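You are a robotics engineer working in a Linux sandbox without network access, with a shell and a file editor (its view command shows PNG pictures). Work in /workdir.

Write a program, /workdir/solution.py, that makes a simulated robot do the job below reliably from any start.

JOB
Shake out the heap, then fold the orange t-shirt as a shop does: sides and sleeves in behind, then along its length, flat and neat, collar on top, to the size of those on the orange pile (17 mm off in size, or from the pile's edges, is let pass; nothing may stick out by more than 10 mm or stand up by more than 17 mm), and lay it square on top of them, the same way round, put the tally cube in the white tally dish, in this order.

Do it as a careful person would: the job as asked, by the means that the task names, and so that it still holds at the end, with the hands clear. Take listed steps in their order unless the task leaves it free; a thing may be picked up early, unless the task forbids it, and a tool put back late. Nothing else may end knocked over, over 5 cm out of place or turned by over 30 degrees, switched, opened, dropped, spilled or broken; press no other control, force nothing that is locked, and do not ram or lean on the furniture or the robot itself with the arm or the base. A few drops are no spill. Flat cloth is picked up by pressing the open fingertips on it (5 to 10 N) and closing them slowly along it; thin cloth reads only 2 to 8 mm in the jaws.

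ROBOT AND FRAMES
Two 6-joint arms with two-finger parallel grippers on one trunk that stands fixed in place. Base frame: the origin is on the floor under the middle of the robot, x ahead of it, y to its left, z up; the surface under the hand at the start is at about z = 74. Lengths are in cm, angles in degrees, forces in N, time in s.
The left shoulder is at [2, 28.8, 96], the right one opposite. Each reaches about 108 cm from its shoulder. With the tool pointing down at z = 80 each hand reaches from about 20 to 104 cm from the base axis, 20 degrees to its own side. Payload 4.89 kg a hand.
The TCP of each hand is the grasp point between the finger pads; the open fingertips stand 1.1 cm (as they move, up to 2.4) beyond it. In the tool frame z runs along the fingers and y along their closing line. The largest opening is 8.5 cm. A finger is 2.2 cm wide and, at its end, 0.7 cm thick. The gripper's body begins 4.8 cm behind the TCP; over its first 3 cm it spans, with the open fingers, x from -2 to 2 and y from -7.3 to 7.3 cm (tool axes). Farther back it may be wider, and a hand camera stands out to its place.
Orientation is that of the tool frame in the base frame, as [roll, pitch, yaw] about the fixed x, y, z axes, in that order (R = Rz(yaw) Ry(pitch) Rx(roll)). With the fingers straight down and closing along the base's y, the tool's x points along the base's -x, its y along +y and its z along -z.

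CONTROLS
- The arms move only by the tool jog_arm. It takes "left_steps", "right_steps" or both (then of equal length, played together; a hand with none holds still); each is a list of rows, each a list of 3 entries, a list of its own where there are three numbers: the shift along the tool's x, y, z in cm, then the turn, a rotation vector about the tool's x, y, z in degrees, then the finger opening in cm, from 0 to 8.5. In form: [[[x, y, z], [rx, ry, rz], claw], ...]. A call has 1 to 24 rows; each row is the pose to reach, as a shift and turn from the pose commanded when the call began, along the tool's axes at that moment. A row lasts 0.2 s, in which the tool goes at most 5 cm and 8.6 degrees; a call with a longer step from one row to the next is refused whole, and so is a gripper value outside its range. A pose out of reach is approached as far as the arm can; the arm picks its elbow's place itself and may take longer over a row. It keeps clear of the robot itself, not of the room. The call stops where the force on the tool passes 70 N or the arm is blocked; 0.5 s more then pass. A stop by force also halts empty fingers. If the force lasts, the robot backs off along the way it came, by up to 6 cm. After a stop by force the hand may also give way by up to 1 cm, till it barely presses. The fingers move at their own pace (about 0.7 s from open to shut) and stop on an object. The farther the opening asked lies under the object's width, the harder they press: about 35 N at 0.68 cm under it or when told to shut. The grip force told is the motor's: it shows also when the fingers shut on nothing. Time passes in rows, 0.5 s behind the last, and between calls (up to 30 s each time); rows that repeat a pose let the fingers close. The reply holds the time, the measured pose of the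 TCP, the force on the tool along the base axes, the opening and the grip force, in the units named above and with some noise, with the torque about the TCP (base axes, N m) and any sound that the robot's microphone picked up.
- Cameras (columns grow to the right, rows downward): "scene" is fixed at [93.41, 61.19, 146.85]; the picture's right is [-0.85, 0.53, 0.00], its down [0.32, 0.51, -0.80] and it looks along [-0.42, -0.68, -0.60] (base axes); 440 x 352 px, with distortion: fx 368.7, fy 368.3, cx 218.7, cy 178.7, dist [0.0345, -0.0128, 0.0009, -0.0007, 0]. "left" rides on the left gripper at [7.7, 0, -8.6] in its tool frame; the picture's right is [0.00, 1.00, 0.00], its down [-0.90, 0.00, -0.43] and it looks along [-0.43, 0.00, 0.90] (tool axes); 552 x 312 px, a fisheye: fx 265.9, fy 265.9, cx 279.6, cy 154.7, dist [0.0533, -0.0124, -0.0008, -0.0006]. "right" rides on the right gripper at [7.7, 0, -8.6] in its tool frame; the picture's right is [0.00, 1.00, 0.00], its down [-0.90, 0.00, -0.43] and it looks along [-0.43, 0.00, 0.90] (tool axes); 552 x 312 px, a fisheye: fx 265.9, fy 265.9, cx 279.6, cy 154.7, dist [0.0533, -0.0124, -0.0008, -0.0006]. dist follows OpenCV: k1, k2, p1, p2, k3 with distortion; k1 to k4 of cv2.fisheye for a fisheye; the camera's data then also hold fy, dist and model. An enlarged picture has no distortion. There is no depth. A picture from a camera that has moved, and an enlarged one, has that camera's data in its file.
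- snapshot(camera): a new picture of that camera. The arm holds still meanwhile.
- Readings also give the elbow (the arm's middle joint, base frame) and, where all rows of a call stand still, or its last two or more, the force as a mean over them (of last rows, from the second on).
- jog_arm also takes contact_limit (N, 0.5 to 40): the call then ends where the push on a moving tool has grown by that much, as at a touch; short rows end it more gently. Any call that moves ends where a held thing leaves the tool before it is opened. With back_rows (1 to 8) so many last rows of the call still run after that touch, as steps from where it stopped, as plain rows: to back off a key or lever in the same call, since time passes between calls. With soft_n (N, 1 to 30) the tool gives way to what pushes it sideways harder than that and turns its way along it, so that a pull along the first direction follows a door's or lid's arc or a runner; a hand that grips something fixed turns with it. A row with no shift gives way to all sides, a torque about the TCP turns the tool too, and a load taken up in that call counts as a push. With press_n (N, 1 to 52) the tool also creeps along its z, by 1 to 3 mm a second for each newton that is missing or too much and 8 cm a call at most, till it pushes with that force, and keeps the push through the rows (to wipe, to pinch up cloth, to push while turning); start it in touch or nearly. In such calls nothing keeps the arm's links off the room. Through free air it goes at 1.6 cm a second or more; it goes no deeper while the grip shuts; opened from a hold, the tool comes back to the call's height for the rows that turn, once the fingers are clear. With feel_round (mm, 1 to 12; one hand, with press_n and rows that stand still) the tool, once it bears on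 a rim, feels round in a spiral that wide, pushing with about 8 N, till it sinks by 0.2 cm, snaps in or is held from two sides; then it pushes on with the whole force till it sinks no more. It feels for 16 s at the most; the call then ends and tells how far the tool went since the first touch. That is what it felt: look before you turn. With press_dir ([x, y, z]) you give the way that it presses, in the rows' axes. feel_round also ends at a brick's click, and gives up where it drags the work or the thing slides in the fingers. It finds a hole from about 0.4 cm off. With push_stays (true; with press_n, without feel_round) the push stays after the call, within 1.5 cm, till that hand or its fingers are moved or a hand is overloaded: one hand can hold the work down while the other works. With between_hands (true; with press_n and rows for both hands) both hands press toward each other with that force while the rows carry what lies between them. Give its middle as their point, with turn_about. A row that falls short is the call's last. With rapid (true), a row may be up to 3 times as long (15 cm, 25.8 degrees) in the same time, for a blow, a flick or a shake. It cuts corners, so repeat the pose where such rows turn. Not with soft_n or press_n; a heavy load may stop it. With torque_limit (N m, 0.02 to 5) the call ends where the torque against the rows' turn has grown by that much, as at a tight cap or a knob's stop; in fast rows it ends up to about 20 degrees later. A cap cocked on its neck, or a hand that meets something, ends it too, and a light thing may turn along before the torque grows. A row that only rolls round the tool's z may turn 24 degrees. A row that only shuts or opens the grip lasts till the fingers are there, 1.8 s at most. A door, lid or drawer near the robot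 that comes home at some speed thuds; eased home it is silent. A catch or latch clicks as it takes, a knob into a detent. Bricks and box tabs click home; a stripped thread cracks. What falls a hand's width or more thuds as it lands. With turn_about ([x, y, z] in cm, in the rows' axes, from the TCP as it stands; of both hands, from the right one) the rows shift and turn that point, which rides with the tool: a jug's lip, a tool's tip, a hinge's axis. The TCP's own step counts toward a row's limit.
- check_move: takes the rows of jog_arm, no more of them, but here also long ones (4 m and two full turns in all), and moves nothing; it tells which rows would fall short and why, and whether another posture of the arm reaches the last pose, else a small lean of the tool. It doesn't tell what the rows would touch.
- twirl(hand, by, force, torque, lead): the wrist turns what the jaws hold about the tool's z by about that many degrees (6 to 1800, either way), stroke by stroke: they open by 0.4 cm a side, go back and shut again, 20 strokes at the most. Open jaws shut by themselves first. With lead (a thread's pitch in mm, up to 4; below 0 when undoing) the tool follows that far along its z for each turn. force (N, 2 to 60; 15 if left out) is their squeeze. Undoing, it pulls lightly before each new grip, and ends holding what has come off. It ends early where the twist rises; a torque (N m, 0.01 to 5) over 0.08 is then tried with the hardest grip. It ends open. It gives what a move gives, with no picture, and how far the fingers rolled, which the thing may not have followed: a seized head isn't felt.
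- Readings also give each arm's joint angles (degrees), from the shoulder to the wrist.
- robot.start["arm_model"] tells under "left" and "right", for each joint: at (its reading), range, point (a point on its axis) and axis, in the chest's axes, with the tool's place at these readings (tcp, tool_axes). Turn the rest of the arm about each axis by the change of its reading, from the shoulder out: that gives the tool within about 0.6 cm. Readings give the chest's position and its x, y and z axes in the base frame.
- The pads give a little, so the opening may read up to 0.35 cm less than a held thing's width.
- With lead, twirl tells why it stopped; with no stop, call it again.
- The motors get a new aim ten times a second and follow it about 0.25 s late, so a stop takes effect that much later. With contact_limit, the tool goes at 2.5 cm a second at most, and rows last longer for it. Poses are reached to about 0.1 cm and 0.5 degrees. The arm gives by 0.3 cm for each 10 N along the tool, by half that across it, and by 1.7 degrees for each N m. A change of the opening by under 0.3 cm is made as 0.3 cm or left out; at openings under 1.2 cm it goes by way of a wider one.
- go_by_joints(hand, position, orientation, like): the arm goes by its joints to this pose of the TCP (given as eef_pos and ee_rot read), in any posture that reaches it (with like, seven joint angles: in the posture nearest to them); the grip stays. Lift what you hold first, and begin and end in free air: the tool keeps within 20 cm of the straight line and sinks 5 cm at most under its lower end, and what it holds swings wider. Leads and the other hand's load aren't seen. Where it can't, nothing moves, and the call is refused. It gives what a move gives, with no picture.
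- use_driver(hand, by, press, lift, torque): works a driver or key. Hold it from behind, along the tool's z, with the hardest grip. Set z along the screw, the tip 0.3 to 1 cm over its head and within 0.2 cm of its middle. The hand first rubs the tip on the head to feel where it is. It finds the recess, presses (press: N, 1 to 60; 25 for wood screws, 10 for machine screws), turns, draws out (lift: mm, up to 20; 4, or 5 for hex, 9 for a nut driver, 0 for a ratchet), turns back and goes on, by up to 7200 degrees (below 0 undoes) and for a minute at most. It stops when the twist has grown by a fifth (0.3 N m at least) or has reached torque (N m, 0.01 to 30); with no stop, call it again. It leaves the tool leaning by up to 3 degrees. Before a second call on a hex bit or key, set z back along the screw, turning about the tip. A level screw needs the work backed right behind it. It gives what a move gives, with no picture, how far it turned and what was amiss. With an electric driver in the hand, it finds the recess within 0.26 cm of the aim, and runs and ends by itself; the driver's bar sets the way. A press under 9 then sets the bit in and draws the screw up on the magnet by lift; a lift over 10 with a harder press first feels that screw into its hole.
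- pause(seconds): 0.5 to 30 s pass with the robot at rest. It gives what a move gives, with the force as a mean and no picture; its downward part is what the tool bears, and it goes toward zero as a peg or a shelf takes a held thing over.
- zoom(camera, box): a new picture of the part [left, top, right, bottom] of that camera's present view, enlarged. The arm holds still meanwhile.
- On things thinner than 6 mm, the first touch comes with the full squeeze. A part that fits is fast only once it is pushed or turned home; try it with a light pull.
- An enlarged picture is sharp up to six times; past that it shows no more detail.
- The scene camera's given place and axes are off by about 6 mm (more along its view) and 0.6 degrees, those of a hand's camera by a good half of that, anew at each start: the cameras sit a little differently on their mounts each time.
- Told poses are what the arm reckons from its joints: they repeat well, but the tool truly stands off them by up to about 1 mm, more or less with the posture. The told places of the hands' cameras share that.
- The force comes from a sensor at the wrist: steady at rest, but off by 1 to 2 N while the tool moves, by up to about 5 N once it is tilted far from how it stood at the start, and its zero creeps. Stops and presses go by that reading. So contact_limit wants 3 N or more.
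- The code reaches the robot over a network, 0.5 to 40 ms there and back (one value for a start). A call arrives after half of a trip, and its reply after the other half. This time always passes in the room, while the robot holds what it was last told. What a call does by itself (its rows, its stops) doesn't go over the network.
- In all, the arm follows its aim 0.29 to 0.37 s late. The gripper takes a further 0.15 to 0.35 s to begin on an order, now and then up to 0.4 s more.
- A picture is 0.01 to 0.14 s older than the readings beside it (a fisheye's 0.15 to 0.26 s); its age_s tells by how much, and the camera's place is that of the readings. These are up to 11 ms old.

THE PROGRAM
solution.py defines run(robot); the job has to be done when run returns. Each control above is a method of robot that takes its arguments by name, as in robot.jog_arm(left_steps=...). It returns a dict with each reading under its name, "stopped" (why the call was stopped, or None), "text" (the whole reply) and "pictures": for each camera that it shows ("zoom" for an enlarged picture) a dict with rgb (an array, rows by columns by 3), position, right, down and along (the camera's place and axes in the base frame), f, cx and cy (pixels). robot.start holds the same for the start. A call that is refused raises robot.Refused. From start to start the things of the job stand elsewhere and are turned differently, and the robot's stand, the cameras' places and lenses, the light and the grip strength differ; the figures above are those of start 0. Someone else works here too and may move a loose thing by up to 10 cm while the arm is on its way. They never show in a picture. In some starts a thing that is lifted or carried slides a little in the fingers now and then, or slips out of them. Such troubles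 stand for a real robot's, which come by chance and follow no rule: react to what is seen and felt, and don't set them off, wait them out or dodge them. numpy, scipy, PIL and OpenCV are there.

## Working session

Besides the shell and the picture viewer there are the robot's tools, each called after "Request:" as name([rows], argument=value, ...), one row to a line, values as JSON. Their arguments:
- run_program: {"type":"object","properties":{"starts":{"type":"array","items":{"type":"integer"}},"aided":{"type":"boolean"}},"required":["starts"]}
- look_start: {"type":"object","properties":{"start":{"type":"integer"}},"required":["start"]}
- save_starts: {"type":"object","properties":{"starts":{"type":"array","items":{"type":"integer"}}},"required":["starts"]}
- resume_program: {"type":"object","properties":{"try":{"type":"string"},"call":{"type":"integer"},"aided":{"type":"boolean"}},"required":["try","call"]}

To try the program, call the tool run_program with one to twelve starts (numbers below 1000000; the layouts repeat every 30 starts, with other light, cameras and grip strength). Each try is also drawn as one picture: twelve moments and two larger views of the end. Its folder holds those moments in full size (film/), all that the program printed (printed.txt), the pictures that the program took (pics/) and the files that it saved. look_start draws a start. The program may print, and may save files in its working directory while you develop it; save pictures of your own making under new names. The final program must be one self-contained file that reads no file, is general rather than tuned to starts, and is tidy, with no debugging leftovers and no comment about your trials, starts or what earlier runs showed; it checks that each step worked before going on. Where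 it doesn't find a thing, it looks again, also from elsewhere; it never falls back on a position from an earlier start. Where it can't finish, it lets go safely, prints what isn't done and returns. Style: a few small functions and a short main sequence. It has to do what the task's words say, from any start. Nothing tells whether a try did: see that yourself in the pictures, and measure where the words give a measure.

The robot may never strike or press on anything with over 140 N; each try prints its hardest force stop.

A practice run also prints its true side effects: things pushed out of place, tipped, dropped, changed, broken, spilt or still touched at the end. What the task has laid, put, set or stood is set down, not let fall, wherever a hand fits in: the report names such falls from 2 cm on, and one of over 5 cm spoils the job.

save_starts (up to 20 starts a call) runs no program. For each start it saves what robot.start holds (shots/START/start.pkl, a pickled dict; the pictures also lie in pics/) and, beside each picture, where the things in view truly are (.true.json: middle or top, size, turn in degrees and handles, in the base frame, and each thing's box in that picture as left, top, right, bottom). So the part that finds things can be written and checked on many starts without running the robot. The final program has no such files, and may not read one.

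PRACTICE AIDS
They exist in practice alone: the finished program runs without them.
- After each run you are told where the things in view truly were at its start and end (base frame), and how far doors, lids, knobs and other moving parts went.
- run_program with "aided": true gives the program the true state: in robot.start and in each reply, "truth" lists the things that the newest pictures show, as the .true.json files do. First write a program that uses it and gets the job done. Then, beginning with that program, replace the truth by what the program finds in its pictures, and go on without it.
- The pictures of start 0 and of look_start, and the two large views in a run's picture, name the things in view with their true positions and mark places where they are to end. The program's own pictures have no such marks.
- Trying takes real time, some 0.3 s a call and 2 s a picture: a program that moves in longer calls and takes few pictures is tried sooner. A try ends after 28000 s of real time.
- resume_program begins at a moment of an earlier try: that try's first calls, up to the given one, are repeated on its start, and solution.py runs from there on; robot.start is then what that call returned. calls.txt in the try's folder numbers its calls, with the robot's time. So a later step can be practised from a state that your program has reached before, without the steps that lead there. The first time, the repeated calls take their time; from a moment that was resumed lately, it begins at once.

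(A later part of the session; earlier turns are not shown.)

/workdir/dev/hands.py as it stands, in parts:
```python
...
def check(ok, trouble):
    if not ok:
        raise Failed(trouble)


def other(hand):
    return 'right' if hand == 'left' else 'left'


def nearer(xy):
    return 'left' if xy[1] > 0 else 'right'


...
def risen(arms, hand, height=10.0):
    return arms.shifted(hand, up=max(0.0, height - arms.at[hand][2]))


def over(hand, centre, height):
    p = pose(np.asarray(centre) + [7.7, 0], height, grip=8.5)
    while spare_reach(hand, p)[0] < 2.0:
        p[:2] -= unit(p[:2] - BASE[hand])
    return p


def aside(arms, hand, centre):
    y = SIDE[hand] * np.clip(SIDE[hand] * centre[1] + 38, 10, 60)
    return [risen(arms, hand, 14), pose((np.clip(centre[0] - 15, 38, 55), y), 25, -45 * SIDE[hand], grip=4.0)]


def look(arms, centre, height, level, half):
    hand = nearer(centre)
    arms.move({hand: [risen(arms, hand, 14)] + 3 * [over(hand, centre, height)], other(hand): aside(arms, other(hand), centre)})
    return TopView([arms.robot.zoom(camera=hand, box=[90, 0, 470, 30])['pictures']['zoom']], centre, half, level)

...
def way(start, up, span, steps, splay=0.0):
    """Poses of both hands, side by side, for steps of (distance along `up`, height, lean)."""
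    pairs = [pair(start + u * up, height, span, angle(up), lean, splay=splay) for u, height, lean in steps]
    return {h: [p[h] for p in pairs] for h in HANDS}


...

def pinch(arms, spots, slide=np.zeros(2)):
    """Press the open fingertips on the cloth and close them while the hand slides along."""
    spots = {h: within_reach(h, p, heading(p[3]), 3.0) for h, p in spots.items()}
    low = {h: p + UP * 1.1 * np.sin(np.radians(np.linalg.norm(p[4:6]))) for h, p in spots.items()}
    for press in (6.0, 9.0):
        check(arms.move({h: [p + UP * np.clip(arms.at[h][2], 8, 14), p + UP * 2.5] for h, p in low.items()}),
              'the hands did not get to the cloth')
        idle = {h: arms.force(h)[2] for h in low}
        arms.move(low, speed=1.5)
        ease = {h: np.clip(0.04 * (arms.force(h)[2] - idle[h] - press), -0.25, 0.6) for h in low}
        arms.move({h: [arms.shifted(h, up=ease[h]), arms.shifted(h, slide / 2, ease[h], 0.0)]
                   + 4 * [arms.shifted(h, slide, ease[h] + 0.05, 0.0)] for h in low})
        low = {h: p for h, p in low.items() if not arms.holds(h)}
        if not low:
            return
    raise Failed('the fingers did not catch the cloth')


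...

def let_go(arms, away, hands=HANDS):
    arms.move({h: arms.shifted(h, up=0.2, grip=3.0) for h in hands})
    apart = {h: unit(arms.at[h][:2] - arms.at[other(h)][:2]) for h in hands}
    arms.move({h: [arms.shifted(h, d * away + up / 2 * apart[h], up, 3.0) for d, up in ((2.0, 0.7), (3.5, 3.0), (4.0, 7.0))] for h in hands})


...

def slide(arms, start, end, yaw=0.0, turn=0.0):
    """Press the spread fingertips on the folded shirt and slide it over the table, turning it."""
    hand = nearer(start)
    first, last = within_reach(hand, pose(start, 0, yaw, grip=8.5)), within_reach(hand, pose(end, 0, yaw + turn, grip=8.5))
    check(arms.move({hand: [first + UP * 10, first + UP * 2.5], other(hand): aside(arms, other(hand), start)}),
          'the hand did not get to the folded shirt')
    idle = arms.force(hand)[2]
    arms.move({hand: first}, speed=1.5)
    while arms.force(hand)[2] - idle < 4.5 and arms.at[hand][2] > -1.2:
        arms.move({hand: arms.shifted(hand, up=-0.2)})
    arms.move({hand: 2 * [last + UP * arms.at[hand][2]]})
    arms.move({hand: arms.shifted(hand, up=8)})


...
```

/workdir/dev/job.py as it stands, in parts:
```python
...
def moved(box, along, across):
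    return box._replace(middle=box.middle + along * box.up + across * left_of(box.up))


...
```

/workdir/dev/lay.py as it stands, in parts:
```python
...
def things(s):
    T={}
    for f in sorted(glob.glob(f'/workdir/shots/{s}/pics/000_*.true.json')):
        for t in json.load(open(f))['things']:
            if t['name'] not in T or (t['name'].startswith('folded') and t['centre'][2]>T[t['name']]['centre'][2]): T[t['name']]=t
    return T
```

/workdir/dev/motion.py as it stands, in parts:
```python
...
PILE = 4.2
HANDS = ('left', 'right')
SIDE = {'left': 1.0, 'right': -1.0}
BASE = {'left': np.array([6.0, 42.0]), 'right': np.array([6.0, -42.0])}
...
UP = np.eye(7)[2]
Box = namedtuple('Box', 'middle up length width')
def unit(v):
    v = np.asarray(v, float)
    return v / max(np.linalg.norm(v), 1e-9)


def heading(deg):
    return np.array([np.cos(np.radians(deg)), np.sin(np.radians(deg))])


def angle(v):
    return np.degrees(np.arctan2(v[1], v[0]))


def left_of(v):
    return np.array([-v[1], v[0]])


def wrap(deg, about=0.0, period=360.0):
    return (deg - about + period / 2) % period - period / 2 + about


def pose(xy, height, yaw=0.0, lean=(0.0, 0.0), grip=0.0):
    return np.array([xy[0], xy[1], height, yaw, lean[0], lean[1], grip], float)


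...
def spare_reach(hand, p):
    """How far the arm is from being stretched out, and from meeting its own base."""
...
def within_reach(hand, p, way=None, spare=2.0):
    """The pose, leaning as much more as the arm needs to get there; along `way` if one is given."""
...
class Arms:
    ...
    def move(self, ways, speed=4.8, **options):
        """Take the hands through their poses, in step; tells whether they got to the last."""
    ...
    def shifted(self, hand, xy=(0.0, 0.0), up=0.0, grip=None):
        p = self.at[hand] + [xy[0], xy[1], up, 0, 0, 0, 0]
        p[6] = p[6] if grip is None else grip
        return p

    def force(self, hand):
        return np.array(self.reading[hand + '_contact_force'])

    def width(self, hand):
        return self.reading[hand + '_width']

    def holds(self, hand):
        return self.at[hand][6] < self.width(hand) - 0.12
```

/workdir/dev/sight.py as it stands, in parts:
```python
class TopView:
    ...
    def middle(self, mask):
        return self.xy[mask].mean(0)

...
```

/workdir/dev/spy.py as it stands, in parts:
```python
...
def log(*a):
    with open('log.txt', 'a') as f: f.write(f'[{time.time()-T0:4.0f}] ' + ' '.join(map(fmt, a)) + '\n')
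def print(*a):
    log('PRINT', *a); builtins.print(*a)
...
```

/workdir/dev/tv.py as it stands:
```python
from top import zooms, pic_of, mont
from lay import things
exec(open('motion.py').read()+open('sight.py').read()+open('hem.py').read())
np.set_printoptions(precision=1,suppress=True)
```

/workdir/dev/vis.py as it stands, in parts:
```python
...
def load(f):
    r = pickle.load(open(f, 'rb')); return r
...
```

```bash
cd /workdir/dev; cat ev.py cal.py cal2.py hemv.py sh2.py t.py mock.py
```

```text
exec(open('sh2.py').read())
def final(run,s,size=375,half=15):
    Z=zlist(run,s); k=[i for i,(w,f) in enumerate(Z) if 'overhang' in w or 'inspect' in w]
    if not k: return None
    L=[l for l in open(f'/workdir/runs/{run}_start{s}/log.txt') if 'ZOOM' in l]; l=L[k[-1]]
    T=[(eval(a),float(b)) for a,b in re.findall(r'\((\[[^\]]*\]) (-?[\d.]+)\)',l)]
    top=re.search(r'\],([\d.]+),[\d.]+\]',l)
    p=pic_of(Z[k[-1]][1]); c=np.array(max(T,key=lambda t:t[0][2])[0][:2]) if T else p['position'][:2]
    B=(c[0]-half,c[0]+half,c[1]-half,c[1]+half); r=2*half/size
    o=ortho(p,*B,res=r,z=79.2); o=np.clip(o.astype(np.float32)*min(1.8,220/np.percentile(o[...,0],90)),0,255).astype(np.uint8)[:size,:size,::-1].copy()
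    if T:
        up=heading(max(T,key=lambda t:t[0][2])[1]+90)
        for e,col in ((0,(255,255,255)),(-1.7,(255,200,0))):
            pts=[c+a*(11.45+e)*up+b*(9.45+e)*left_of(up) for a,b in ((1,1),(1,-1),(-1,-1),(-1,1))]
            cv2.polylines(o,[np.int32([[(B[3]-q[1])/r,(B[1]-q[0])/r] for q in pts])],True,col,1)
    cv2.putText(o,f'{s} top {top.group(1) if top else ""}',(5,14),0,0.5,(255,255,255),1); return o
if __name__=='__main__':
    ims=[final(sys.argv[1],s) for s in sys.argv[2:]]; mont([i for i in ims if i is not None],'/workdir/m.png',4)
exec(open('sh2.py').read())
run=sys.argv[1]
for s in map(int,sys.argv[2:]):
    Z=zlist(run,s); k=[i for i,(w,f) in enumerate(Z) if re.search('fold/see_shirt',w)]
    if len(k)<2: continue
    def vw(f):
        p=pic_of(f); c=p['position'][:2]; v=TopView([p],c,34,0.4); m=min(v.cloths(),key=lambda m:np.linalg.norm(v.middle(m)-c)); return v,m
    v,m=vw(Z[k[0]-1][1]); b=fit_body(v,m,*fit_hem(v,m)[:2],22); o=[]
    for kk in (k[0],k[-1]):
        v,m=vw(Z[kk][1]); u,n=np.array([b.up,left_of(b.up)])@(v.outline(m)-b.middle).T
        o.append(np.array([n[abs(u-q)<1].max() for q in (4,12,20,28,36)]))
    o.append(np.array([-n[abs(u-q)<1].min() for q in (4,12,20,28,36)]))
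    print(s,round(b.length,1),round(b.width,1),*o,'w',o[1]+o[2])
exec(open('sh2.py').read())
def vw(f,z=1.5):
    p=pic_of(f); c=p['position'][:2]; v=TopView([p],c,34,z); m=min(v.cloths(),key=lambda m:np.linalg.norm(v.middle(m)-c)); return v,m
run=sys.argv[1]
for s in map(int,sys.argv[2:]):
    o=[]
    for k,(w,f) in enumerate([x for x in zlist(run,s) if 'see_packet' in x[0]]):
        v,m=vw(f); b=fit_box(v.outline(m),heading(0)); u,n=np.array([b.up,left_of(b.up)])@(v.xy[m]-b.middle).T
        if k: u=-u
        o+= [f'a{angle(b.up):.0f} L{b.length:.1f}',np.array([np.ptp(n[abs(u-q)<1]) for q in (-8,0,6)])]
    print(s,*o)
exec(open('sh2.py').read())
def strip(run,s,k):
    f=[f for w,f in zlist(run,s) if 'spread' in w][k]; p=pic_of(f); c=p['position'][:2]
    v=TopView([p],c,34,0.4); m=min(v.cloths(),key=lambda m:np.linalg.norm(v.middle(m)-c)); o=v.outline(m); x=o[:,0].min(); y=v.middle(m)[1]
    B=(x-2,x+11,y-21,y+21); r=42/500
    im=ortho(p,*B,res=r,z=74.4); im=np.clip(im.astype(np.float32)*min(1.8,220/np.percentile(im[...,0],90)),0,255).astype(np.uint8)[:150,:495,::-1].copy()
    cv2.putText(im,f'{s} {k}',(5,14),0,0.5,(255,255,255),1); return im
if __name__=='__main__':
    mont([strip(*a.split(':')[:2],int(a.split(':')[2])) for a in sys.argv[1:]],'/workdir/m.png',3)
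exec(open('tv.py').read())
from vis import ortho,grid
import re,sys
def zlist(run,s):
    L=open(f'/workdir/runs/{run}_start{s}/log.txt').read().split('\n'); zs=zooms(run,s); out=[]
    for l in L:
        m=re.search(r'#\d+ (\S*) ZOOM (\d+)',l)
        if m: out.append((m.group(1),zs[int(m.group(2))]))
    return out
def tile(f,half,z,size=300,label=''):
    p=pic_of(f); c=p['position'][:2].copy()
    v=TopView([p],c,34,z-74,0.4); ms=v.cloths()
    if ms: m=min(ms,key=lambda m:np.linalg.norm(v.middle(m)-c)); o=v.outline(m); c=(o.max(0)+o.min(0))/2
    B=(c[0]-half,c[0]+half,c[1]-half,c[1]+half); r=2*half/size
    o=ortho(p,*B,res=r,z=z); o=np.clip(o.astype(np.float32)*min(1.8,200/np.percentile(o[...,0],90)),0,255).astype(np.uint8)
    o=grid(o,*B,r,5)[:size,:size,::-1].copy(); cv2.putText(o,label,(30,14),0,0.5,(255,255,255),1); return o
def sheet(run,starts,pat,half=26,z=74.4,size=280,cols=6,pick=slice(None)):
    ims=[]
    for s in starts:
        for k,(w,f) in enumerate([x for x in zlist(run,s) if re.search(pat,x[0])][pick]): ims.append(tile(f,half,z,size,f'{s} {k}'))
    mont(ims,'/workdir/m.png',cols)
import sys, runpy, glob, time, os
from mock import *
g=runpy.run_path('/workdir/solution.py')
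if os.path.exists('log.txt'): os.remove('log.txt')
z=lambda r,s,k=-1: sorted(glob.glob(f'/workdir/runs/{r}_start{s}/pics/*zoom.png'))[k]
m=Mock(24,[z('012',24,0),z('012',24,1),z('012',24,3),z('012',24,2),z('009',192,0),z('009',192,1),z('009',192,2),z('009',192,3),z('009',192,4),z('010',12,3),z('012',24,3),z('012',24,3),z('012',24,3),z('012',24,4),z('012',24,4),z('012',24,5)])
g['run'](m); print(m.t)
import sys, pickle, runpy, numpy as np, json
from scipy.spatial.transform import Rotation as Rot
from vis import pic_of
class Refused(Exception): pass
class Mock:
    Refused = Refused
    def __init__(s, start, pics):
        s.start = pickle.load(open(f'/workdir/shots/{start}/start.pkl', 'rb'))
        s.start['truth'] = json.load(open(f'/workdir/shots/{start}/pics/000_scene.true.json'))['things']
        s.state = dict(s.start); s.pics = list(pics); s.t = 0
    def jog_arm(s, **k):
        n = 0
        for h in ('left', 'right'):
            rows = k.get(h + '_steps')
            if not rows: continue
            assert len(rows) <= 24; n = len(rows)
            p = np.array(s.state[h + '_eef_pos']); R = Rot.from_euler('xyz', s.state[h + '_ee_rot'], degrees=True)
            a, A = np.zeros(3), Rot.identity(); f = 3 if k.get('rapid') else 1
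            for sh, rv, w in rows:
                B = Rot.from_rotvec(rv, degrees=True)
                assert np.linalg.norm(np.array(sh) - a) <= 5 * f, (sh, a)
                d = (A.inv() * B).as_rotvec(degrees=True)
                assert np.linalg.norm(d) <= 8.6 * f, d
                assert 0 <= w <= 8.5
                a, A = np.array(sh), B
            s.state[h + '_eef_pos'] = (p + R.apply(a)).tolist(); s.state[h + '_ee_rot'] = (R * A).as_euler('xyz', degrees=True).tolist(); s.state[h + '_width'] = max(w, 0.3)
        s.t += 0.2 * n + 0.5; s.state['t'] = round(s.t, 1); s.state['text'] = ''
        return dict(s.state)
    def check_move(s, **k): return dict(text='every row is in reach')
    def snapshot(s, camera): return dict(s.start)
    def zoom(s, camera, box):
        return dict(pictures=dict(zoom=pic_of(s.pics.pop(0) if len(s.pics) > 1 else s.pics[0])))
```

```bash
cd /workdir; cat > dev/lf.py <<'E'
import re,sys,glob,numpy as np
for d in sorted(sum([glob.glob(f'/workdir/runs/{r}_start*') for r in sys.argv[1:]],[])):
    try: L=open(d+'/log.txt').read().split('\n')
    except: continue
    w=None; out=[]
    for l in L:
        if 'lay_flat/pinch' in l: w=re.findall(r' w([\d.]+)',l)
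        if 'spread/see_shirt ZOOM' in l:
            m=re.search(r'ZOOM \d+ (\[\[\[.*?\]\]),(\[.*?\])',l); c=np.array(eval(m.group(1)[1:])); nk=np.array(eval(m.group(2)))
        if 'fit_body' in l and c is not None and len(out)<5 and (w or not out):
            a=l.split()[-2:]; out.append(f"{w if w else ''} L{a[0]} W{a[1]} hem{np.linalg.norm(c[0]-c[1]):.1f} nk{np.linalg.norm(nk-(c[0]+c[1])/2):.1f}"); w=None
        if 'fold_side' in l: break
    print(d.split('/')[-1],' | '.join(out).replace("'",''))
E
python3 dev/lf.py 014 017 019
```

```text
Traceback (most recent call last):
  File "/workdir/dev/lf.py", line 10, in <module>
    if 'fit_body' in l and c is not None and len(out)<5 and (w or not out):
                           ^
NameError: name 'c' is not defined
```

```bash
cd /workdir; sed -i 's/w=None; out=\[\]/w=None; out=[]; c=None/' dev/lf.py; python3 dev/lf.py 014 017 019
```

```text
014_start0 
014_start1 
014_start12 
014_start16 
014_start17 
014_start19 
014_start2 
014_start25 
014_start29 
014_start5 
014_start6 
014_start8 
017_start0  L32.04 W32.42 hem29.5 nk20.9 | [0.22, 0.3] L44.63 W32.86 hem30.7 nk41.7
017_start1  L31.42 W31.52 hem30.1 nk21.4 | [0.6, 0.36] L42.2 W32.29 hem30.6 nk40.8
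017_start13 
017_start18  L30.97 W31.97 hem29.2 nk19.0 | [0.7, 0.32] L43.39 W32.42 hem29.6 nk41.5
017_start2 
017_start20  L31.13 W31.62 hem29.1 nk19.9 | [0.44, 0.36] L41.5 W32.11 hem29.3 nk41.0 | [0.56, 0.36] L42.51 W32.27 hem29.9 nk40.6
017_start24  L31.15 W32.01 hem30.1 nk20.4 | [0.34, 0.3] L43.02 W32.72 hem30.3 nk40.8
017_start26  L31.09 W31.6 hem30.0 nk20.9 | [0.45, 0.32] L43.23 W32.12 hem30.2 nk40.9
017_start4  L31.09 W31.8 hem29.0 nk18.8 | [0.27, 0.31] L43.83 W32.41 hem31.0 nk41.8
017_start5  L31.52 W31.79 hem29.2 nk20.2 | [0.31, 0.31] L43.5 W32.4 hem30.3 nk41.6
017_start6  L29.34 W32.04 hem29.1 nk14.3 | [0.27, 0.4] L43.26 W32.26 hem29.3 nk40.3
017_start8  L31.31 W32.06 hem28.9 nk19.3 | [0.41, 0.44] L42.28 W32.55 hem30.1 nk40.5
019_start102  L30.12 W31.18 hem26.0 nk12.9
019_start12  L32.07 W32.31 hem30.5 nk21.4 | [0.29, 0.32] L44.47 W32.87 hem30.4 nk41.4
019_start132  L31.95 W32.04 hem29.6 nk20.8 | [0.3, 0.3] L44.16 W32.72 hem30.8 nk42.1
019_start162  L31.47 W31.8 hem28.6 nk19.8 | [0.36, 0.31] L42.12 W32.4 hem29.6 nk40.3
019_start192  L31.38 W32.15 hem30.1 nk20.1 | [0.28, 0.28] L44.17 W32.86 hem31.0 nk41.9
019_start222  L27.95 W31.97 hem28.7 nk12.9
019_start252  L31.66 W31.62 hem29.7 nk18.7 | [0.84, 0.52] L40.17 W32.59 hem30.5 nk38.6 | [0.48, 0.48] L38.59 W32.86 hem30.1 nk35.9 | [0.48, 0.52] L37.38 W32.86 hem30.0 nk34.3
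019_start282  L31.92 W32.55 hem29.3 nk19.7 | [0.37, 0.3] L44.44 W33.07 hem30.1 nk42.0
019_start312  L32.54 W32.9 hem30.0 nk20.6 | [0.24, 0.29] L45.47 W33.45 hem31.6 nk42.0
019_start342  L32.4 W32.45 hem29.6 nk21.5 | [0.29, 0.32] L44.47 W33.15 hem30.2 nk41.2
019_start42  L31.67 W32.0 hem30.5 nk21.5 | [0.24, 0.28] L43.75 W32.25 hem31.0 nk42.2
019_start72  L30.77 W31.57 hem29.5 nk19.0 | [0.36, 0.4] L41.37 W32.41 hem29.3 nk39.7 | [0.64, 0.72] L40.79 W32.61 hem29.8 nk37.1 | [0.4, 0.4] L39.8 W32.55 hem29.9 nk36.5
```

```bash
cd /workdir; cat dev/probe.py; cut -c1-330 runs/018_start5/log.txt | head -50; cat dev/plan_test.py; cat dev/lt2.py
```

```text
def run(robot):
    arms = Arms(robot)
    arms.move(pair(np.array([58.0, -25.0]), 29, 24, 0, splay=15))
    piles = {5: (46, -32, 11), 6: (41, -29, 20), 7: (47, -26, -8), 18: (37, -36, 9), 181: (35, -24, 9), 28: (45, -26, 0), 29: (51, -19, 21), 25: (53, -14, 2), 26: (32, -44, 4),
             261: (31, -30, 4), 11: (56, -42, 16), 19: (54, -43, 7), 22: (52, -43, 24), 9: (57, -25, -15)}
    for name, (x, y, deg) in piles.items():
        up = heading(deg); n = left_of(up); out = []
        for lean in (30, 15, 0, -10):
            row = ''
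            for sl, sr in ((15, 15), (25, 15), (35, 15), (25, 25), (35, 25), (35, 35)):
                near = np.array([x, y]) - 8.6 * up; steps = {}
                for h, splay in (('left', sl), ('right', sr)):
                    poses = [pose(near + u * up + SIDE[h] * (7.3 + o) * n, PILE + z, deg - 90 * SIDE[h], k * lean * up - splay * SIDE[h] * n, 1.0)
                             for u, z, k, o in [(21, 25, 0, 0), (21, 19, 0, 0), (13.5, 14.5, .33, 0), (8, 9, .6, 0), (3, 3.5, .83, 0), (0, 1.5, 1, 0), (-2, 2.4, 1, .35), (-3.5, 4.7, 1, 1.5), (-4, 8.7, 1, 3.5)]]
                    origin, axes = frame(arms.at[h])
                    steps[h + '_steps'] = [[(axes.T @ (t - origin)).tolist(), Rotation.from_matrix(axes.T @ r).as_rotvec(degrees=True).tolist(), 1.0]
                                           for t, r in (frame(within_reach(h, p)) for p in poses)]
                L = robot.check_move(**steps); t = L['text']
                import re
                m = re.search(r'short: row (\d+)', t)
                row += (m.group(1) + ('o' if 'other arm' in t else 'b' if 'body' in t else '?') if m else '..') + ' '
            out.append(row)
        log('PROBE', name, ' | '.join(out))
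    log(str({k: str(v)[:200] for k, v in L.items()}))
[   6] #1  t 3.1 l [58.0, -13.0, 29.0, -89.9, 0.1, -15.0] F[0.4, 0.7, 0.2] w0.0 r [58.0, -37.0, 29.1, 90.0, 0.2, 15.2] F[0.0, 0.6, 0.0] w0.0 
[  13] PROBE 5 6o .. .. .. .. 9?  | .. .. .. .. .. ..  | .. .. .. .. .. ..  | .. .. .. .. .. .. 
[  22] PROBE 6 5o 6o 8o 7o 9? 6?  | 7o 9o .. .. .. ..  | .. .. .. .. .. ..  | .. .. .. .. .. .. 
[  30] PROBE 7 .. .. .. .. .. ..  | .. .. .. .. .. ..  | .. .. .. .. .. ..  | .. .. .. .. .. .. 
[  42] PROBE 18 5o 5o 6o 5o 6o 6?  | 5o 6o 6o 6o 7o 8?  | 7o 7o 8o 7o .. ..  | 7o 8o .. 8o .. .. 
[  50] PROBE 181 .. .. .. .. .. ..  | .. .. .. .. .. ..  | .. .. .. .. .. ..  | .. .. .. .. .. .. 
[  56] PROBE 28 .. .. .. .. .. ..  | .. .. .. .. .. ..  | .. .. .. .. .. ..  | .. .. .. .. .. .. 
[  63] PROBE 29 .. .. .. .. .. ..  | .. .. .. .. .. ..  | .. .. .. .. .. ..  | .. .. .. .. .. .. 
[  70] PROBE 25 .. .. .. .. .. ..  | .. .. .. .. .. ..  | .. .. .. .. .. ..  | .. .. .. .. .. .. 
[  86] PROBE 26 4o 4o 4o 4o 4o 4o  | 4o 4o 4o 4o 4o 4o  | 4o 4o 4o 4o 4o 4o  | 5o 5o 5o 4o 4o 4o 
[  95] PROBE 261 5o 6o .. 6o .. ..  | 6o 7o .. 7o .. ..  | 7o .. .. .. .. ..  | .. .. .. .. .. .. 
[ 104] PROBE 11 7o 7o 7o 6o 7o 8o  | .. .. .. .. .. ..  | .. .. .. .. .. ..  | .. .. .. .. .. .. 
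[ 112] PROBE 19 7o 8o .. .. .. ..  | .. .. .. .. .. ..  | .. .. .. .. .. ..  | .. .. .. .. .. .. 
[ 122] PROBE 22 5o 5o 5o 5o 7? 5o  | 6o 7o 7o 7o 7o 7o  | .. .. .. .. .. ..  | .. .. .. .. .. .. 
[ 130] PROBE 9 .. .. .. .. .. ..  | .. .. .. .. .. ..  | .. .. .. .. .. ..  | .. .. .. .. .. .. 
[ 130] {'stopped': 'None', 'text': 'every row is in reach', 'every row is in reach': '', 'truth': "[{'name': 'orange t-shirt', 'centre': [47.2, 6.9, 77.2], 'corners': [[36.6, 9.2, 74.2], [56.2, -1.3, 74.3], [58.1, 4.0, 74.3], [40.1, 17.5, 74.8]], 'top_z': 85.1, 'own_corners': [[54.8, 9.0, 74.1], [4", 'pictures': '{}'}
exec(open('tv.py').read()); exec(open('hands.py').read()+open('job.py').read())
import pickle,time
R=pickle.load(open('tables.pkl','rb'))
for s in range(30):
    T=things(s); c=lambda n: np.array((T[n].get('centre') or T[n]['top'])[:2])
    r=Room.__new__(Room); p=T['folded orange t-shirt']
    pile=Box(c('folded orange t-shirt'),heading(wrap(p['yaw']+90,0,180)),21.4,17.4); r.places=dict(cube=c('tally cube'),dish=c('white tally dish'))
    e=max(20,(pile.middle[0]+r.places['cube'][0])/2-16.5); ym=(pile.middle[1]+r.places['cube'][1])/2-9
    r.table=R.get(s,np.array([[e,ym-59.5],[e+67,ym+59.5]]))
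    t=time.time()
    shifts = [(0, 0)] + [(a, b) for a in (0, -10) for b in (-10, -15, -20) if way_is_free(r, pile, a, b)]
    F={q:free_spot(r,moved(pile,*q)) for q in shifts}; b=min(shifts,key=lambda q:F[q][0]+6*np.count_nonzero(q))
    print(s,*[f'{q[0]},{q[1]}:{F[q][0]:.0f}' for q in shifts],'->',b,F[b][1],round(angle(F[b][2])),shift_into_reach(moved(pile,*b),Box(0,0,22.3,18.3)),len(round_pile(pile,F[b][1]+12*F[b][2],r.places['dish'])))
exec(open('tv.py').read()); exec(open('hands.py').read()+open('job.py').read())
for s in range(30):
    T=things(s); c=lambda n: np.array((T[n].get('centre') or T[n]['top'])[:2])
    p=T['folded orange t-shirt']
    pile=Box(c('folded orange t-shirt'),heading(wrap(p['yaw']+90,0,180)),21.4,17.4)
    pk=Box(0,0,22.3,18.3); o=[]
    for sh in (0,5,10,15,20,30):
        w=laying(pile._replace(middle=pile.middle+sh*left_of(pile.up)),pk,0,0)
        o.append('/'.join(str(round(lean_needed('left',w['left'][k]))) for k in (0,2,4)))
    w=laying(pile,pk,0,0)
    print(s,pile.middle.round(),round(angle(pile.up)),*o,'right end',within_reach('right',w['right'][-1])[4:6])
```

```bash
cd /workdir; grep -n "push\|shift_into\|PRINT\|STOP" runs/017_start26/log.txt | cut -c1-300; grep -n "stack\|PRINT" runs/017_start26/log.txt | cut -c1-300 | tail -12; cd dev; python3 plan_test.py
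```

```text
64:[1341]   = shift_into_reach 33
77:[1558]   = shift_into_reach 33
78:[1565] #62 stack/move_pile/push t 145.7 l [38.0, 10.0, 25.0, -45.1, -0.0, -0.0] F[-0.6, -0.3, 0.0] w4.0 r [35.8, -89.4, -0.2, 94.4, -1.6, 19.8] F[-1.3, 0.2, 0.0] w8.51 
79:[1575] #63 stack/move_pile/push t 150.4 r [33.1, -54.0, -0.3, 94.4, -1.7, 19.7] F[-0.5, -1.0, -0.5] w8.51 
80:[1578] #64 stack/move_pile/push t 151.8 r [33.4, -58.9, 14.0, 94.3, -1.5, 19.6] F[-0.8, 0.5, 0.3] w8.51 
91:[1807] #74 stack/let_go t 171.9 l [33.8, -37.2, 17.9, -82.3, 13.0, -13.2] F[-0.2, -0.7, 0.2] w3.01 r [35.5, -50.9, 17.7, 97.8, 7.7, 17.3] F[0.1, 0.3, -0.4] w2.96 STOP stopped in row 1 (left hand): the arm was blocked (arm near the other arm); the commanded pose is now the measured one NOTE left h
95:[1823] #77 put_pile_back/push t 179.8 l [37.9, 10.0, 25.0, -44.9, 0.1, -0.1] F[-0.3, -0.3, -0.1] w4.0 r [29.9, -32.3, -0.3, -82.1, 2.4, -20.0] F[-0.5, 0.7, -0.1] w8.51 
96:[1876] #78 put_pile_back/push t 183.4 r [32.6, -51.2, 0.4, -82.4, -4.8, -17.2] F[0.0, 2.3, 4.5] w8.61 STOP stopped in row 15 (right hand): the force on the tool passed its limit at 70 N (the readings are from after the stop); the commanded pose is now the measured one
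97:[1889] #79 put_pile_back/push t 184.4 r [32.9, -53.5, 0.6, -82.3, -3.7, -17.6] F[-1.3, 0.6, 3.9] w8.51 STOP stopped in row 3 (right hand): the force on the tool passed its limit at 70 N (the readings are from after the stop); the commanded pose is now the measured one
115:[1946] #94 tally/tally/move_cube t 214.4 r [59.1, -77.6, 4.8, 60.3, 0.0, 0.2] F[-1.1, 0.1, -0.5] w0.0 STOP stopped in row 6 (right hand): the held thing left the tool; the commanded pose is now the measured one
129:[1975] #105 tally/tally/move_cube/put_down t 233.8 r [63.9, -93.2, 1.1, -29.7, -0.0, -0.2] F[-0.8, 0.2, 1.0] w2.48 STOP stopped in row 2 (right hand): the force on the tool changed by as much as was asked; the commanded pose now lies on the row's line, as far along as the tool got
79:[1575] #63 stack/move_pile/push t 150.4 r [33.1, -54.0, -0.3, 94.4, -1.7, 19.7] F[-0.5, -1.0, -0.5] w8.51 
80:[1578] #64 stack/move_pile/push t 151.8 r [33.4, -58.9, 14.0, 94.3, -1.5, 19.6] F[-0.8, 0.5, 0.3] w8.51 
81:[1582] #65 stack/move_pile/see_pile t 155.5 l [38.0, 10.0, 25.0, -45.1, -0.0, -0.0] F[-0.3, -0.6, 0.1] w4.0 r [40.0, -44.2, 32.0, 0.1, -0.0, 0.1] F[-0.6, 0.2, -0.7] w8.51 
82:[1584] #66 stack/move_pile/see_pile ZOOM 11 [[[42.5,-13.7,74.4],[43.4,-18.6,74.6],[49.8,-22.0,75.4],[54.2,-14.0,75.3]],[41.8,-14.3,74.2],77.9,0.27] ([31.6, -44.6, 77.1] -83.0) ([32.7, -43.8, 75.0] -84.0)
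84:[1592] #67 stack/pinch t 159.1 l [62.5, -9.3, 3.1, -94.4, -1.1, -15.1] F[0.1, -0.9, 0.4] w4.48 r [61.5, -22.7, 3.0, 85.5, 1.1, 14.9] F[-1.1, 0.5, -0.1] w4.51 
85:[1608] #68 stack/pinch t 160.1 l [62.5, -9.3, 0.8, -94.4, -1.2, -15.1] F[-1.1, -1.5, 6.4] w4.51 r [61.5, -22.7, 0.7, 85.5, 1.0, 14.9] F[-1.3, 1.2, 5.6] w4.56 
86:[1654] #69 stack/pinch t 162.6 l [60.6, -9.2, 0.9, -94.3, -1.0, -15.1] F[0.9, -2.2, 6.8] w0.64 r [59.7, -22.6, 0.9, 85.4, 1.6, 14.8] F[2.0, -0.8, 8.8] w0.56 
87:[1704] #70 stack/carry t 165.0 l [45.5, -7.9, 28.0, -94.3, -1.3, -14.8] F[-0.2, -1.8, -1.2] w0.64 r [44.6, -21.6, 28.0, 85.5, 1.2, 14.8] F[-0.5, 0.8, -1.2] w0.56 
88:[1744] #71 stack/carry t 167.6 l [42.1, -36.0, 29.2, -82.5, 2.2, -15.0] F[-0.4, -0.9, 0.0] w0.61 r [44.1, -49.7, 29.2, 97.8, -2.1, 14.7] F[0.1, 0.4, -0.5] w0.56 
89:[1776] #72 stack/carry t 169.9 l [33.8, -37.2, 17.8, -82.3, 13.1, -13.3] F[0.2, -0.6, -0.3] w0.61 r [35.5, -50.9, 17.5, 97.9, 7.8, 17.2] F[0.3, 0.7, 0.0] w0.56  NOTE left hand OOR: row 8 (row 8: the arm would meet the other arm; short by 1.3 cm and 1.0 degrees) NOTE right hand OOR: row 8 (row 8: 
90:[1799] #73 stack/let_go t 171.3 l [33.8, -37.2, 17.9, -82.3, 13.0, -13.2] F[-0.3, -0.6, -0.1] w3.01 r [35.5, -50.9, 17.7, 97.9, 7.8, 17.2] F[-0.2, 0.3, -0.4] w2.96 
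91:[1807] #74 stack/let_go t 171.9 l [33.8, -37.2, 17.9, -82.3, 13.0, -13.2] F[-0.2, -0.7, 0.2] w3.01 r [35.5, -50.9, 17.7, 97.8, 7.7, 17.3] F[0.1, 0.3, -0.4] w2.96 STOP stopped in row 1 (left hand): the arm was blocked (arm near the other arm); the commanded pose is now the measured one NOTE left h
0 0,0:0 0,-10:0 0,-15:0 -> (0, 0) [48.4 -1.3] 0 21 3
1 0,0:16 0,-10:16 0,-15:16 -> (0, 0) [56.1  1.5] 0 6 3
2 0,0:19 0,-10:19 0,-15:19 -> (0, 0) [57.   0.5] 0 15 3
3 0,0:0 0,-10:0 0,-15:0 -> (0, 0) [48.5  1.2] 0 0 3
4 0,0:1 -> (0, 0) [ 42.7 -11.5] 0 18 3
5 0,0:0 0,-10:0 0,-15:0 0,-20:0 -> (0, 0) [39.7  3.9] 0 0 2
6 0,0:1 -> (0, 0) [33.2  8. ] 0 0 3
7 0,0:0 0,-10:0 0,-15:0 0,-20:0 -> (0, 0) [38.8 13.6] 0 0 3
8 0,0:44 0,-10:15 0,-15:8 0,-20:5 -> (0, -20) [43.3 17.7] 0 0 3
9 0,0:1 0,-10:0 0,-15:0 0,-20:0 -> (0, 0) [42.3 11.2] 0 0 3
10 0,0:0 0,-10:0 0,-15:0 -> (0, 0) [48.8 -0.2] 0 9 3
11 0,0:0 -> (0, 0) [46.5  2.8] 0 0 4
12 0,0:0 0,-10:0 0,-15:0 -> (0, 0) [48.1 -0.2] 0 0 3
13 0,0:155 -10,-10:66 -10,-15:46 -10,-20:32 -> (-10, -20) [49.2 21.4] 5 0 4
14 0,0:0 0,-10:0 0,-15:0 -> (0, 0) [48.5  0.8] 0 0 3
15 0,0:1 -> (0, 0) [50.  0.] 0 6 3
16 0,0:22 -> (0, 0) [56.7  7.2] 0 0 3
17 0,0:3 0,-10:1 0,-15:0 0,-20:0 -10,-10:1 -10,-15:0 -> (0, 0) [34.2 25.1] 0 0 3
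18 0,0:1 0,-10:1 0,-15:1 -> (0, 0) [32.9  0.3] 0 0 2
19 0,0:0 -> (0, 0) [39.8 -8.7] 0 15 4
20 0,0:17 0,-10:17 -> (0, 0) [56.4 -0.5] 0 18 3
21 0,0:10 0,-10:9 0,-15:9 0,-20:9 -> (0, 0) [53.8  2.7] 0 0 3
22 0,0:0 -> (0, 0) [44.  -6.2] 0 18 2
23 0,0:0 0,-10:0 0,-15:0 0,-20:0 -> (0, 0) [46.4  4.1] 0 0 3
24 0,0:1 0,-10:1 0,-15:1 0,-20:1 -> (0, 0) [47.8 -4.3] 0 24 3
25 0,0:4 0,-10:1 0,-15:0 0,-20:0 -> (0, 0) [43.3 16.7] 0 0 3
26 0,0:2 0,-10:2 -> (0, 0) [ 33.1 -23.2] 0 33 2
27 0,0:16 -> (0, 0) [56.1  1.3] 0 6 4
28 0,0:0 0,-10:0 0,-15:0 0,-20:0 -> (0, 0) [39.   8.6] 0 0 3
29 0,0:1 0,-10:0 -> (0, 0) [37.8 13.5] 5 0 4
```

View /workdir/shots/26/pics/000_scene.png

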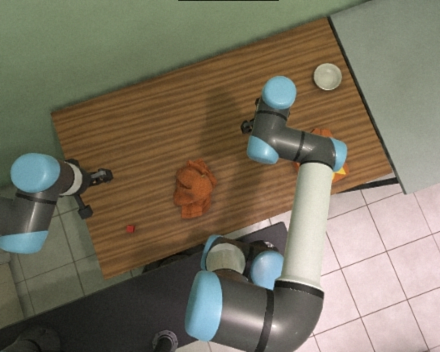

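```bash
cd /workdir; for d in runs/017_start* runs/019_start*; do echo $d $(grep "stack/pinch" $d/log.txt | tail -2 | sed -E 's/.* t [0-9.]+ //; s/\[[-0-9.]+, [-0-9.]+, ([-0-9.]+), [-0-9.]+, ([-0-9.]+), ([-0-9.]+)\] F\[[^,]*,[^,]*, ([-0-9.]+)\]/z\1 ln\2,\3 F\4/g' | tr '\n' '|'); done | grep z
```

```text
runs/017_start0 l z0.7 ln-1.7,-15.1 F5.5 w4.51 r z0.7 ln1.5,14.8 F4.5 w4.51 |l z0.9 ln-1.3,-15.1 F6.7 w0.63 r z0.9 ln1.9,14.9 F7.8 w0.63 |
runs/017_start1 l z0.9 ln-1.4,-14.9 F7.1 w4.52 r z0.8 ln1.2,14.8 F6.3 w4.6 |l z1.0 ln-0.8,-15.1 F8.0 w0.6 r z1.0 ln1.3,15.0 F8.9 w0.68 |
runs/017_start18 l z0.8 ln-2.3,-14.8 F8.2 w4.54 r z0.7 ln2.2,14.9 F5.5 w4.54 |l z1.0 ln-2.1,-15.2 F9.2 w0.7 r z0.9 ln2.7,14.9 F8.2 w0.7 |
runs/017_start20 l z0.7 ln-1.9,-14.9 F5.5 w4.56 r z0.7 ln2.0,15.2 F3.4 w4.56 |l z1.0 ln-1.8,-15.0 F7.5 w0.6 r z0.8 ln2.2,15.2 F7.8 w0.76 |
runs/017_start24 l z0.7 ln-1.4,-14.9 F2.7 w4.52 r z0.7 ln1.2,15.1 F7.1 w4.56 |l z0.8 ln-1.2,-15.1 F7.4 w0.76 r z0.9 ln1.4,14.8 F8.4 w0.8 |
runs/017_start26 l z0.8 ln-1.2,-15.1 F6.4 w4.51 r z0.7 ln1.0,14.9 F5.6 w4.56 |l z0.9 ln-1.0,-15.1 F6.8 w0.64 r z0.9 ln1.6,14.8 F8.8 w0.56 |
runs/017_start4 l z0.8 ln-0.7,-15.1 F7.9 w4.52 r z0.7 ln0.6,15.1 F3.4 w4.52 |l z1.1 ln-0.4,-15.2 F10.2 w0.9 r z0.9 ln0.9,15.3 F8.3 w0.62 |
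runs/017_start5 l z0.7 ln-0.7,-15.0 F3.4 w4.51 r z0.7 ln0.3,15.1 F5.1 w4.56 |l z0.8 ln-0.2,-15.2 F9.2 w0.76 r z0.9 ln0.2,15.2 F8.1 w0.76 |
runs/017_start6 l z0.7 ln-3.4,-14.5 F2.7 w4.51 r z0.6 ln3.3,14.6 F4.6 w4.56 |l z0.7 ln-3.3,-14.8 F7.6 w0.71 r z0.8 ln3.3,14.5 F8.6 w0.71 |
runs/017_start8 l z0.8 ln-0.7,-15.0 F8.6 w4.64 r z0.7 ln0.6,15.0 F5.5 w4.52 |l z1.0 ln-0.5,-15.0 F10.0 w0.24 r z0.9 ln0.7,15.4 F7.1 w0.68 |
runs/019_start12 l z0.8 ln-2.2,-15.0 F6.3 w4.51 r z0.7 ln1.8,15.2 F6.1 w4.51 |l z1.0 ln-1.7,-15.0 F6.8 w0.61 r z1.0 ln2.1,15.2 F10.2 w0.61 |
runs/019_start132 l z0.8 ln-0.7,-14.8 F6.5 w4.55 r z0.6 ln0.3,14.9 F4.5 w4.55 |l z1.0 ln-0.8,-15.0 F10.2 w0.59 r z0.9 ln0.5,15.2 F9.0 w0.81 |
runs/019_start162 l z0.8 ln0.8,-14.9 F5.5 w4.0 r z0.8 ln-1.0,14.8 F6.9 w4.03 |l z1.0 ln1.2,-15.0 F6.6 w0.44 r z1.0 ln-0.8,14.9 F7.4 w0.6 |
runs/019_start192 l z0.7 ln-3.1,-14.8 F4.4 w4.51 r z0.7 ln3.1,14.9 F2.8 w4.51 |l z0.8 ln-2.7,-14.9 F7.1 w0.64 r z0.7 ln3.0,14.8 F8.5 w0.48 |
runs/019_start282 l z0.9 ln0.2,-15.0 F8.4 w4.07 r z0.7 ln-0.5,15.2 F6.1 w4.07 |l z1.1 ln1.1,-15.2 F8.3 w0.18 r z0.8 ln-0.3,15.3 F7.9 w0.55 |
runs/019_start312 l z0.7 ln-2.4,-14.9 F5.3 w4.56 r z0.6 ln2.3,14.7 F1.1 w4.51 |l z0.9 ln-2.1,-14.8 F8.4 w0.65 r z0.6 ln2.2,15.1 F5.8 w0.53 |
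runs/019_start42 l z0.8 ln-0.2,-15.1 F6.9 w4.07 r z0.6 ln0.1,14.8 F5.6 w4.0 |l z1.0 ln-0.0,-15.1 F7.1 w0.36 r z0.8 ln0.2,14.9 F6.5 w0.52 |
```

```bash
cd /workdir/dev; cp hands.py hands_v2.py; cp job.py job_v2.py; python3 - <<'E'
import re
s=open('hands.py').read()
def sub(a,b):
    global s
    assert s.count(a)==1,(a,s.count(a)); s=s.replace(a,b)
sub('''def aside(arms, hand, centre):
    y = SIDE[hand] * np.clip(SIDE[hand] * centre[1] + 38, 10, 60)
    return [risen(arms, hand, 14), pose((np.clip(centre[0] - 15, 38, 55), y), 25, -45 * SIDE[hand], grip=4.0)]


def look(arms, centre, height, level, half):
    hand = nearer(centre)
    arms.move({hand: [risen(arms, hand, 14)] + 3 * [over(hand, centre, height)], other(hand): aside(arms, other(hand), centre)})
''','''def go_alone(arms, hand, poses):
    """Take one hand through its poses, after the other has made way."""
    idle, (x, y) = other(hand), poses[0][:2]
    aside = pose((np.clip(x - 20, 38, 55), SIDE[idle] * np.clip(SIDE[idle] * y + 38, 10, 60)), 25, -45 * SIDE[idle], grip=4.0)
    return arms.move({hand: 2 * [risen(arms, hand, 14)] + poses, idle: [risen(arms, idle, 14), aside]})


def look(arms, centre, height, level, half):
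    hand = nearer(centre)
    go_alone(arms, hand, 3 * [over(hand, centre, height)])
''')
sub('def pinch(arms, spots, slide=np.zeros(2)):','def pinch(arms, spots, slide=np.zeros(2), thick=0.12):')
sub('''    for press in (6.0, 9.0):''','''    for press in (6.0, 9.0, 12.0):''')
sub('''        low = {h: p for h, p in low.items() if not arms.holds(h)}
        if not low:
            return
''','''        low = {h: p - 0.2 * UP for h, p in low.items() if arms.width(h) < thick}
        if not low:
            return
        arms.move({h: arms.shifted(h, -slide / 2, 0.5, p[6]) for h, p in low.items()})
''')
sub('''def let_go(arms, away, hands=HANDS):
    arms.move({h: arms.shifted(h, up=0.2, grip=3.0) for h in hands})
    apart = {h: unit(arms.at[h][:2] - arms.at[other(h)][:2]) for h in hands}
    arms.move({h: [arms.shifted(h, d * away + up / 2 * apart[h], up, 3.0) for d, up in ((2.0, 0.7), (3.5, 3.0), (4.0, 7.0))] for h in hands})
''','''def parting(at, hand, away):
    apart = unit(at[hand][:2] - at[other(hand)][:2])
    return [at[hand] + [*(d * away + up / 2 * apart), up, 0, 0, 0, 0] for d, up in ((2.0, 0.7), (3.5, 3.0), (4.0, 7.0))]


def let_go(arms, away, hands=HANDS):
    arms.move({h: arms.shifted(h, up=0.2, grip=3.0) for h in hands})
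    arms.move({h: parting(arms.at, h, away) for h in hands})
''')
a=s.index('def slide(')
s=s[:a]+'''def slide(arms, start, end, yaw=0.0, turn=0.0, press=9.0):
    """Press the spread fingertips on the folded shirt and slide it over the table, turning it."""
    hand = nearer(start)
    first, last = within_reach(hand, pose(start, 0, yaw, grip=8.5)), within_reach(hand, pose(end, 0, yaw + turn, grip=8.5))
    check(go_alone(arms, hand, [first + UP * 10, first + UP * 2.5]), 'the hand did not get to the folded shirt')
    idle = arms.force(hand)[2]
    arms.move({hand: first}, speed=1.5)
    while arms.force(hand)[2] - idle < press - 1.5 and arms.at[hand][2] > -1.5:
        arms.move({hand: arms.shifted(hand, up=-0.15)})
    arms.move({hand: 2 * [last + UP * arms.at[hand][2]]})
    arms.move({hand: arms.shifted(hand, up=8)})


def pat(arms, box):
    """Press the top of a pile flat with the spread fingertips."""
    hand = nearer(box.middle)
    spots = [within_reach(hand, pose(moved(box, u, n).middle, PILE, angle(box.up), grip=8.5)) for u in (2, -2.5, -7) for n in (-2.3, 2.3)]
    if go_alone(arms, hand, [spots[0] + UP * 10, spots[0] + UP * 4]):
        for p in spots:
            arms.move({hand: [p + UP * 4, p + UP * 2.5, p, p + UP * 4]}, speed=2)
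    arms.move({hand: arms.shifted(hand, up=8)})


def pushing(box, shift):
    """The hand and the poses that push a pile along one of its axes, with the spread fingertips low on the side of the lowest shirt,
    and by how much that hand has to tilt sideways."""
    ahead, length = unit(shift), np.linalg.norm(shift)
    side = box.middle - ahead * (1.2 + (abs(ahead @ box.up) * box.length + abs(ahead @ left_of(box.up)) * box.width) / 2)
    hand, across = nearer(side + shift / 2), left_of(ahead)
    yaw = wrap(angle(ahead), angle(side - BASE[hand]))
    steps = [(-5, 14), (-3, 4), *[(k, -0.35) for k in np.linspace(-2.5, length, 2 + int(length / 4))], (length - 3, 1.5), (length - 5, 14)]
    ways = [[within_reach(hand, pose(side + off * across + k * ahead, height, yaw, 20 * ahead, 8.5)) for k, height in steps] for off in (0, 2.5, -2.5)]
    tilts = [round(max(abs(p[4:6] @ across) for p in poses[2:-2])) for poses in ways]
    return hand, [p + UP * 0.08 * abs(p[4:6] @ across) for p in ways[np.argmin(tilts)]], min(tilts)


def push(arms, box, shift):
    hand, poses, _ = pushing(box, shift)
    check(go_alone(arms, hand, poses[:2]), 'the hand did not get to the pile')
    pushed, back = arms.move({hand: poses[2:-2]}, contact_limit=20), -unit(shift)
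    arms.move({hand: poses[-2:] if pushed else [arms.shifted(hand, 3 * back, 2), arms.shifted(hand, 5 * back, 14)]})
    check(pushed, 'the pile does not slide')


'''
open('hands.py','w').write(s)
E
cat > pt2.py <<'E'
exec(open('tv.py').read()); exec(open('hands.py').read()+open('job.py').read())
import pickle,time
for s,sh in ((0,(0,21)),(1,(0,6)),(2,(0,15)),(4,(0,18)),(8,(0,-20)),(10,(0,9)),(13,(-10,-20)),(15,(0,6)),(18,(0,12)),(19,(0,15)),(20,(0,18)),(22,(0,18)),(24,(0,24)),(26,(0,48)),(26,(8,48)),(26,(12,48)),(27,(0,6)),(6,(0,6)),(5,(0,6)),(11,(0,6))):
    T=things(s); c=lambda n: np.array((T[n].get('centre') or T[n]['top'])[:2])
    p=T['folded orange t-shirt']
    pile=Box(c('folded orange t-shirt'),heading(wrap(p['yaw']+90,0,180)),21.4,17.4); o=[]; b=pile
    legs=[l for l in ((sh[0],0),(0,sh[1])) if any(l)]
    for l in legs+[(-x,-y) for x,y in legs[::-1]]:
        g=moved(b,*l); h,ps,t=pushing(b,g.middle-b.middle); o.append((h[0],t,round(max(np.linalg.norm(q[4:6]) for q in ps)))); b=g
    print(s,pile.middle.round(),round(angle(pile.up)),sh,o)
E
python3 pt2.py
```

```text
0 [ 64. -48.] -20 (0, 21) [('r', 0, 20), ('r', 0, 20)]
1 [ 71. -34.] -17 (0, 6) [('r', 0, 20), ('r', 0, 20)]
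2 [ 73. -40.] -11 (0, 15) [('r', 0, 20), ('r', 0, 20)]
4 [ 62. -60.] -5 (0, 18) [('r', 0, 20), ('r', 0, 20)]
8 [57.  1.] -7 (0, -20) [('l', 0, 20), ('r', 0, 20)]
10 [ 64. -48.] -5 (0, 9) [('r', 0, 20), ('r', 0, 20)]
13 [72. 12.] 0 (-10, -20) [('l', 2, 20), ('l', 0, 20), ('r', 0, 20), ('l', 0, 20)]
15 [ 68. -47.] 9 (0, 6) [('r', 0, 20), ('r', 0, 20)]
18 [ 37. -36.] 9 (0, 12) [('r', 0, 20), ('r', 0, 20)]
19 [ 56. -57.] 7 (0, 15) [('r', 0, 20), ('r', 0, 20)]
20 [ 71. -42.] -16 (0, 18) [('r', 0, 20), ('r', 0, 20)]
22 [ 59. -59.] 24 (0, 18) [('r', 0, 20), ('r', 0, 20)]
24 [ 67. -54.] -12 (0, 24) [('r', 0, 20), ('r', 0, 20)]
26 [ 34. -77.] 4 (0, 48) [('r', 0, 20), ('r', 0, 20)]
26 [ 34. -77.] 4 (8, 48) [('r', 0, 20), ('r', 0, 20), ('r', 0, 20), ('r', 0, 20)]
26 [ 34. -77.] 4 (12, 48) [('r', 0, 20), ('r', 0, 20), ('r', 0, 20), ('r', 0, 20)]
27 [ 75. -40.] 7 (0, 6) [('r', 0, 20), ('r', 0, 20)]
6 [ 41. -29.] 20 (0, 6) [('r', 0, 20), ('r', 0, 20)]
5 [ 46. -32.] 11 (0, 6) [('r', 0, 20), ('r', 0, 20)]
11 [ 56. -42.] 16 (0, 6) [('r', 0, 20), ('r', 0, 20)]
```

```bash
cd /workdir/dev; python3 - <<'E'
s=open('hands.py').read()
def sub(a,b):
    global s
    assert s.count(a)==1,(a,s.count(a)); s=s.replace(a,b)
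sub('''    and by how much that hand has to tilt sideways."""''','''    and how cramped that is for the arm."""''')
sub('''    tilts = [round(max(abs(p[4:6] @ across) for p in poses[2:-2])) for poses in ways]
    return hand, [p + UP * 0.08 * abs(p[4:6] @ across) for p in ways[np.argmin(tilts)]], min(tilts)
''','''    cramp = [round(max(abs(p[4:6] @ across) + max(0, 6 - spare_reach(hand, p)[1]) for p in poses[2:-2])) for poses in ways]
    return hand, [p + UP * 0.08 * abs(p[4:6] @ across) for p in ways[np.argmin(cramp)]], min(cramp)
''')
open('hands.py','w').write(s)
E
python3 pt2.py | grep -E "^(26|18|6|5|13) "; python3 - <<'E'
import pickle
R=pickle.load(open('/workdir/dev/tables.pkl','rb'))
for k,v in R.items(): print(k,v.round().tolist(),end='; ')
E
```

```text
13 [72. 12.] 0 (-10, -20) [('l', 2, 20), ('l', 0, 20), ('r', 0, 20), ('l', 0, 20)]
18 [ 37. -36.] 9 (0, 12) [('r', 0, 20), ('r', 0, 20)]
26 [ 34. -77.] 4 (0, 48) [('r', 3, 20), ('r', 4, 20)]
26 [ 34. -77.] 4 (8, 48) [('r', 0, 20), ('r', 0, 20), ('r', 0, 20), ('r', 0, 20)]
26 [ 34. -77.] 4 (12, 48) [('r', 0, 20), ('r', 0, 20), ('r', 0, 20), ('r', 0, 20)]
6 [ 41. -29.] 20 (0, 6) [('r', 0, 20), ('r', 0, 20)]
5 [ 46. -32.] 11 (0, 6) [('r', 0, 20), ('r', 0, 20)]
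1 [[54.0, -68.0], [120.0, 51.0]]; 4 [[40.0, -92.0], [107.0, 27.0]]; 6 [[20.0, -64.0], [88.0, 56.0]]; 8 [[40.0, -34.0], [107.0, 84.0]]; 13 [[44.0, -20.0], [112.0, 100.0]]; 17 [[29.0, -44.0], [97.0, 75.0]]; 18 [[20.0, -64.0], [88.0, 54.0]]; 20 [[54.0, -68.0], [120.0, 50.0]]; 22 [[40.0, -83.0], [107.0, 37.0]]; 24 [[45.0, -88.0], [112.0, 31.0]]; 26 [[21.0, -101.0], [88.0, 18.0]]; 29 [[30.0, -54.0], [97.0, 65.0]]; 
```

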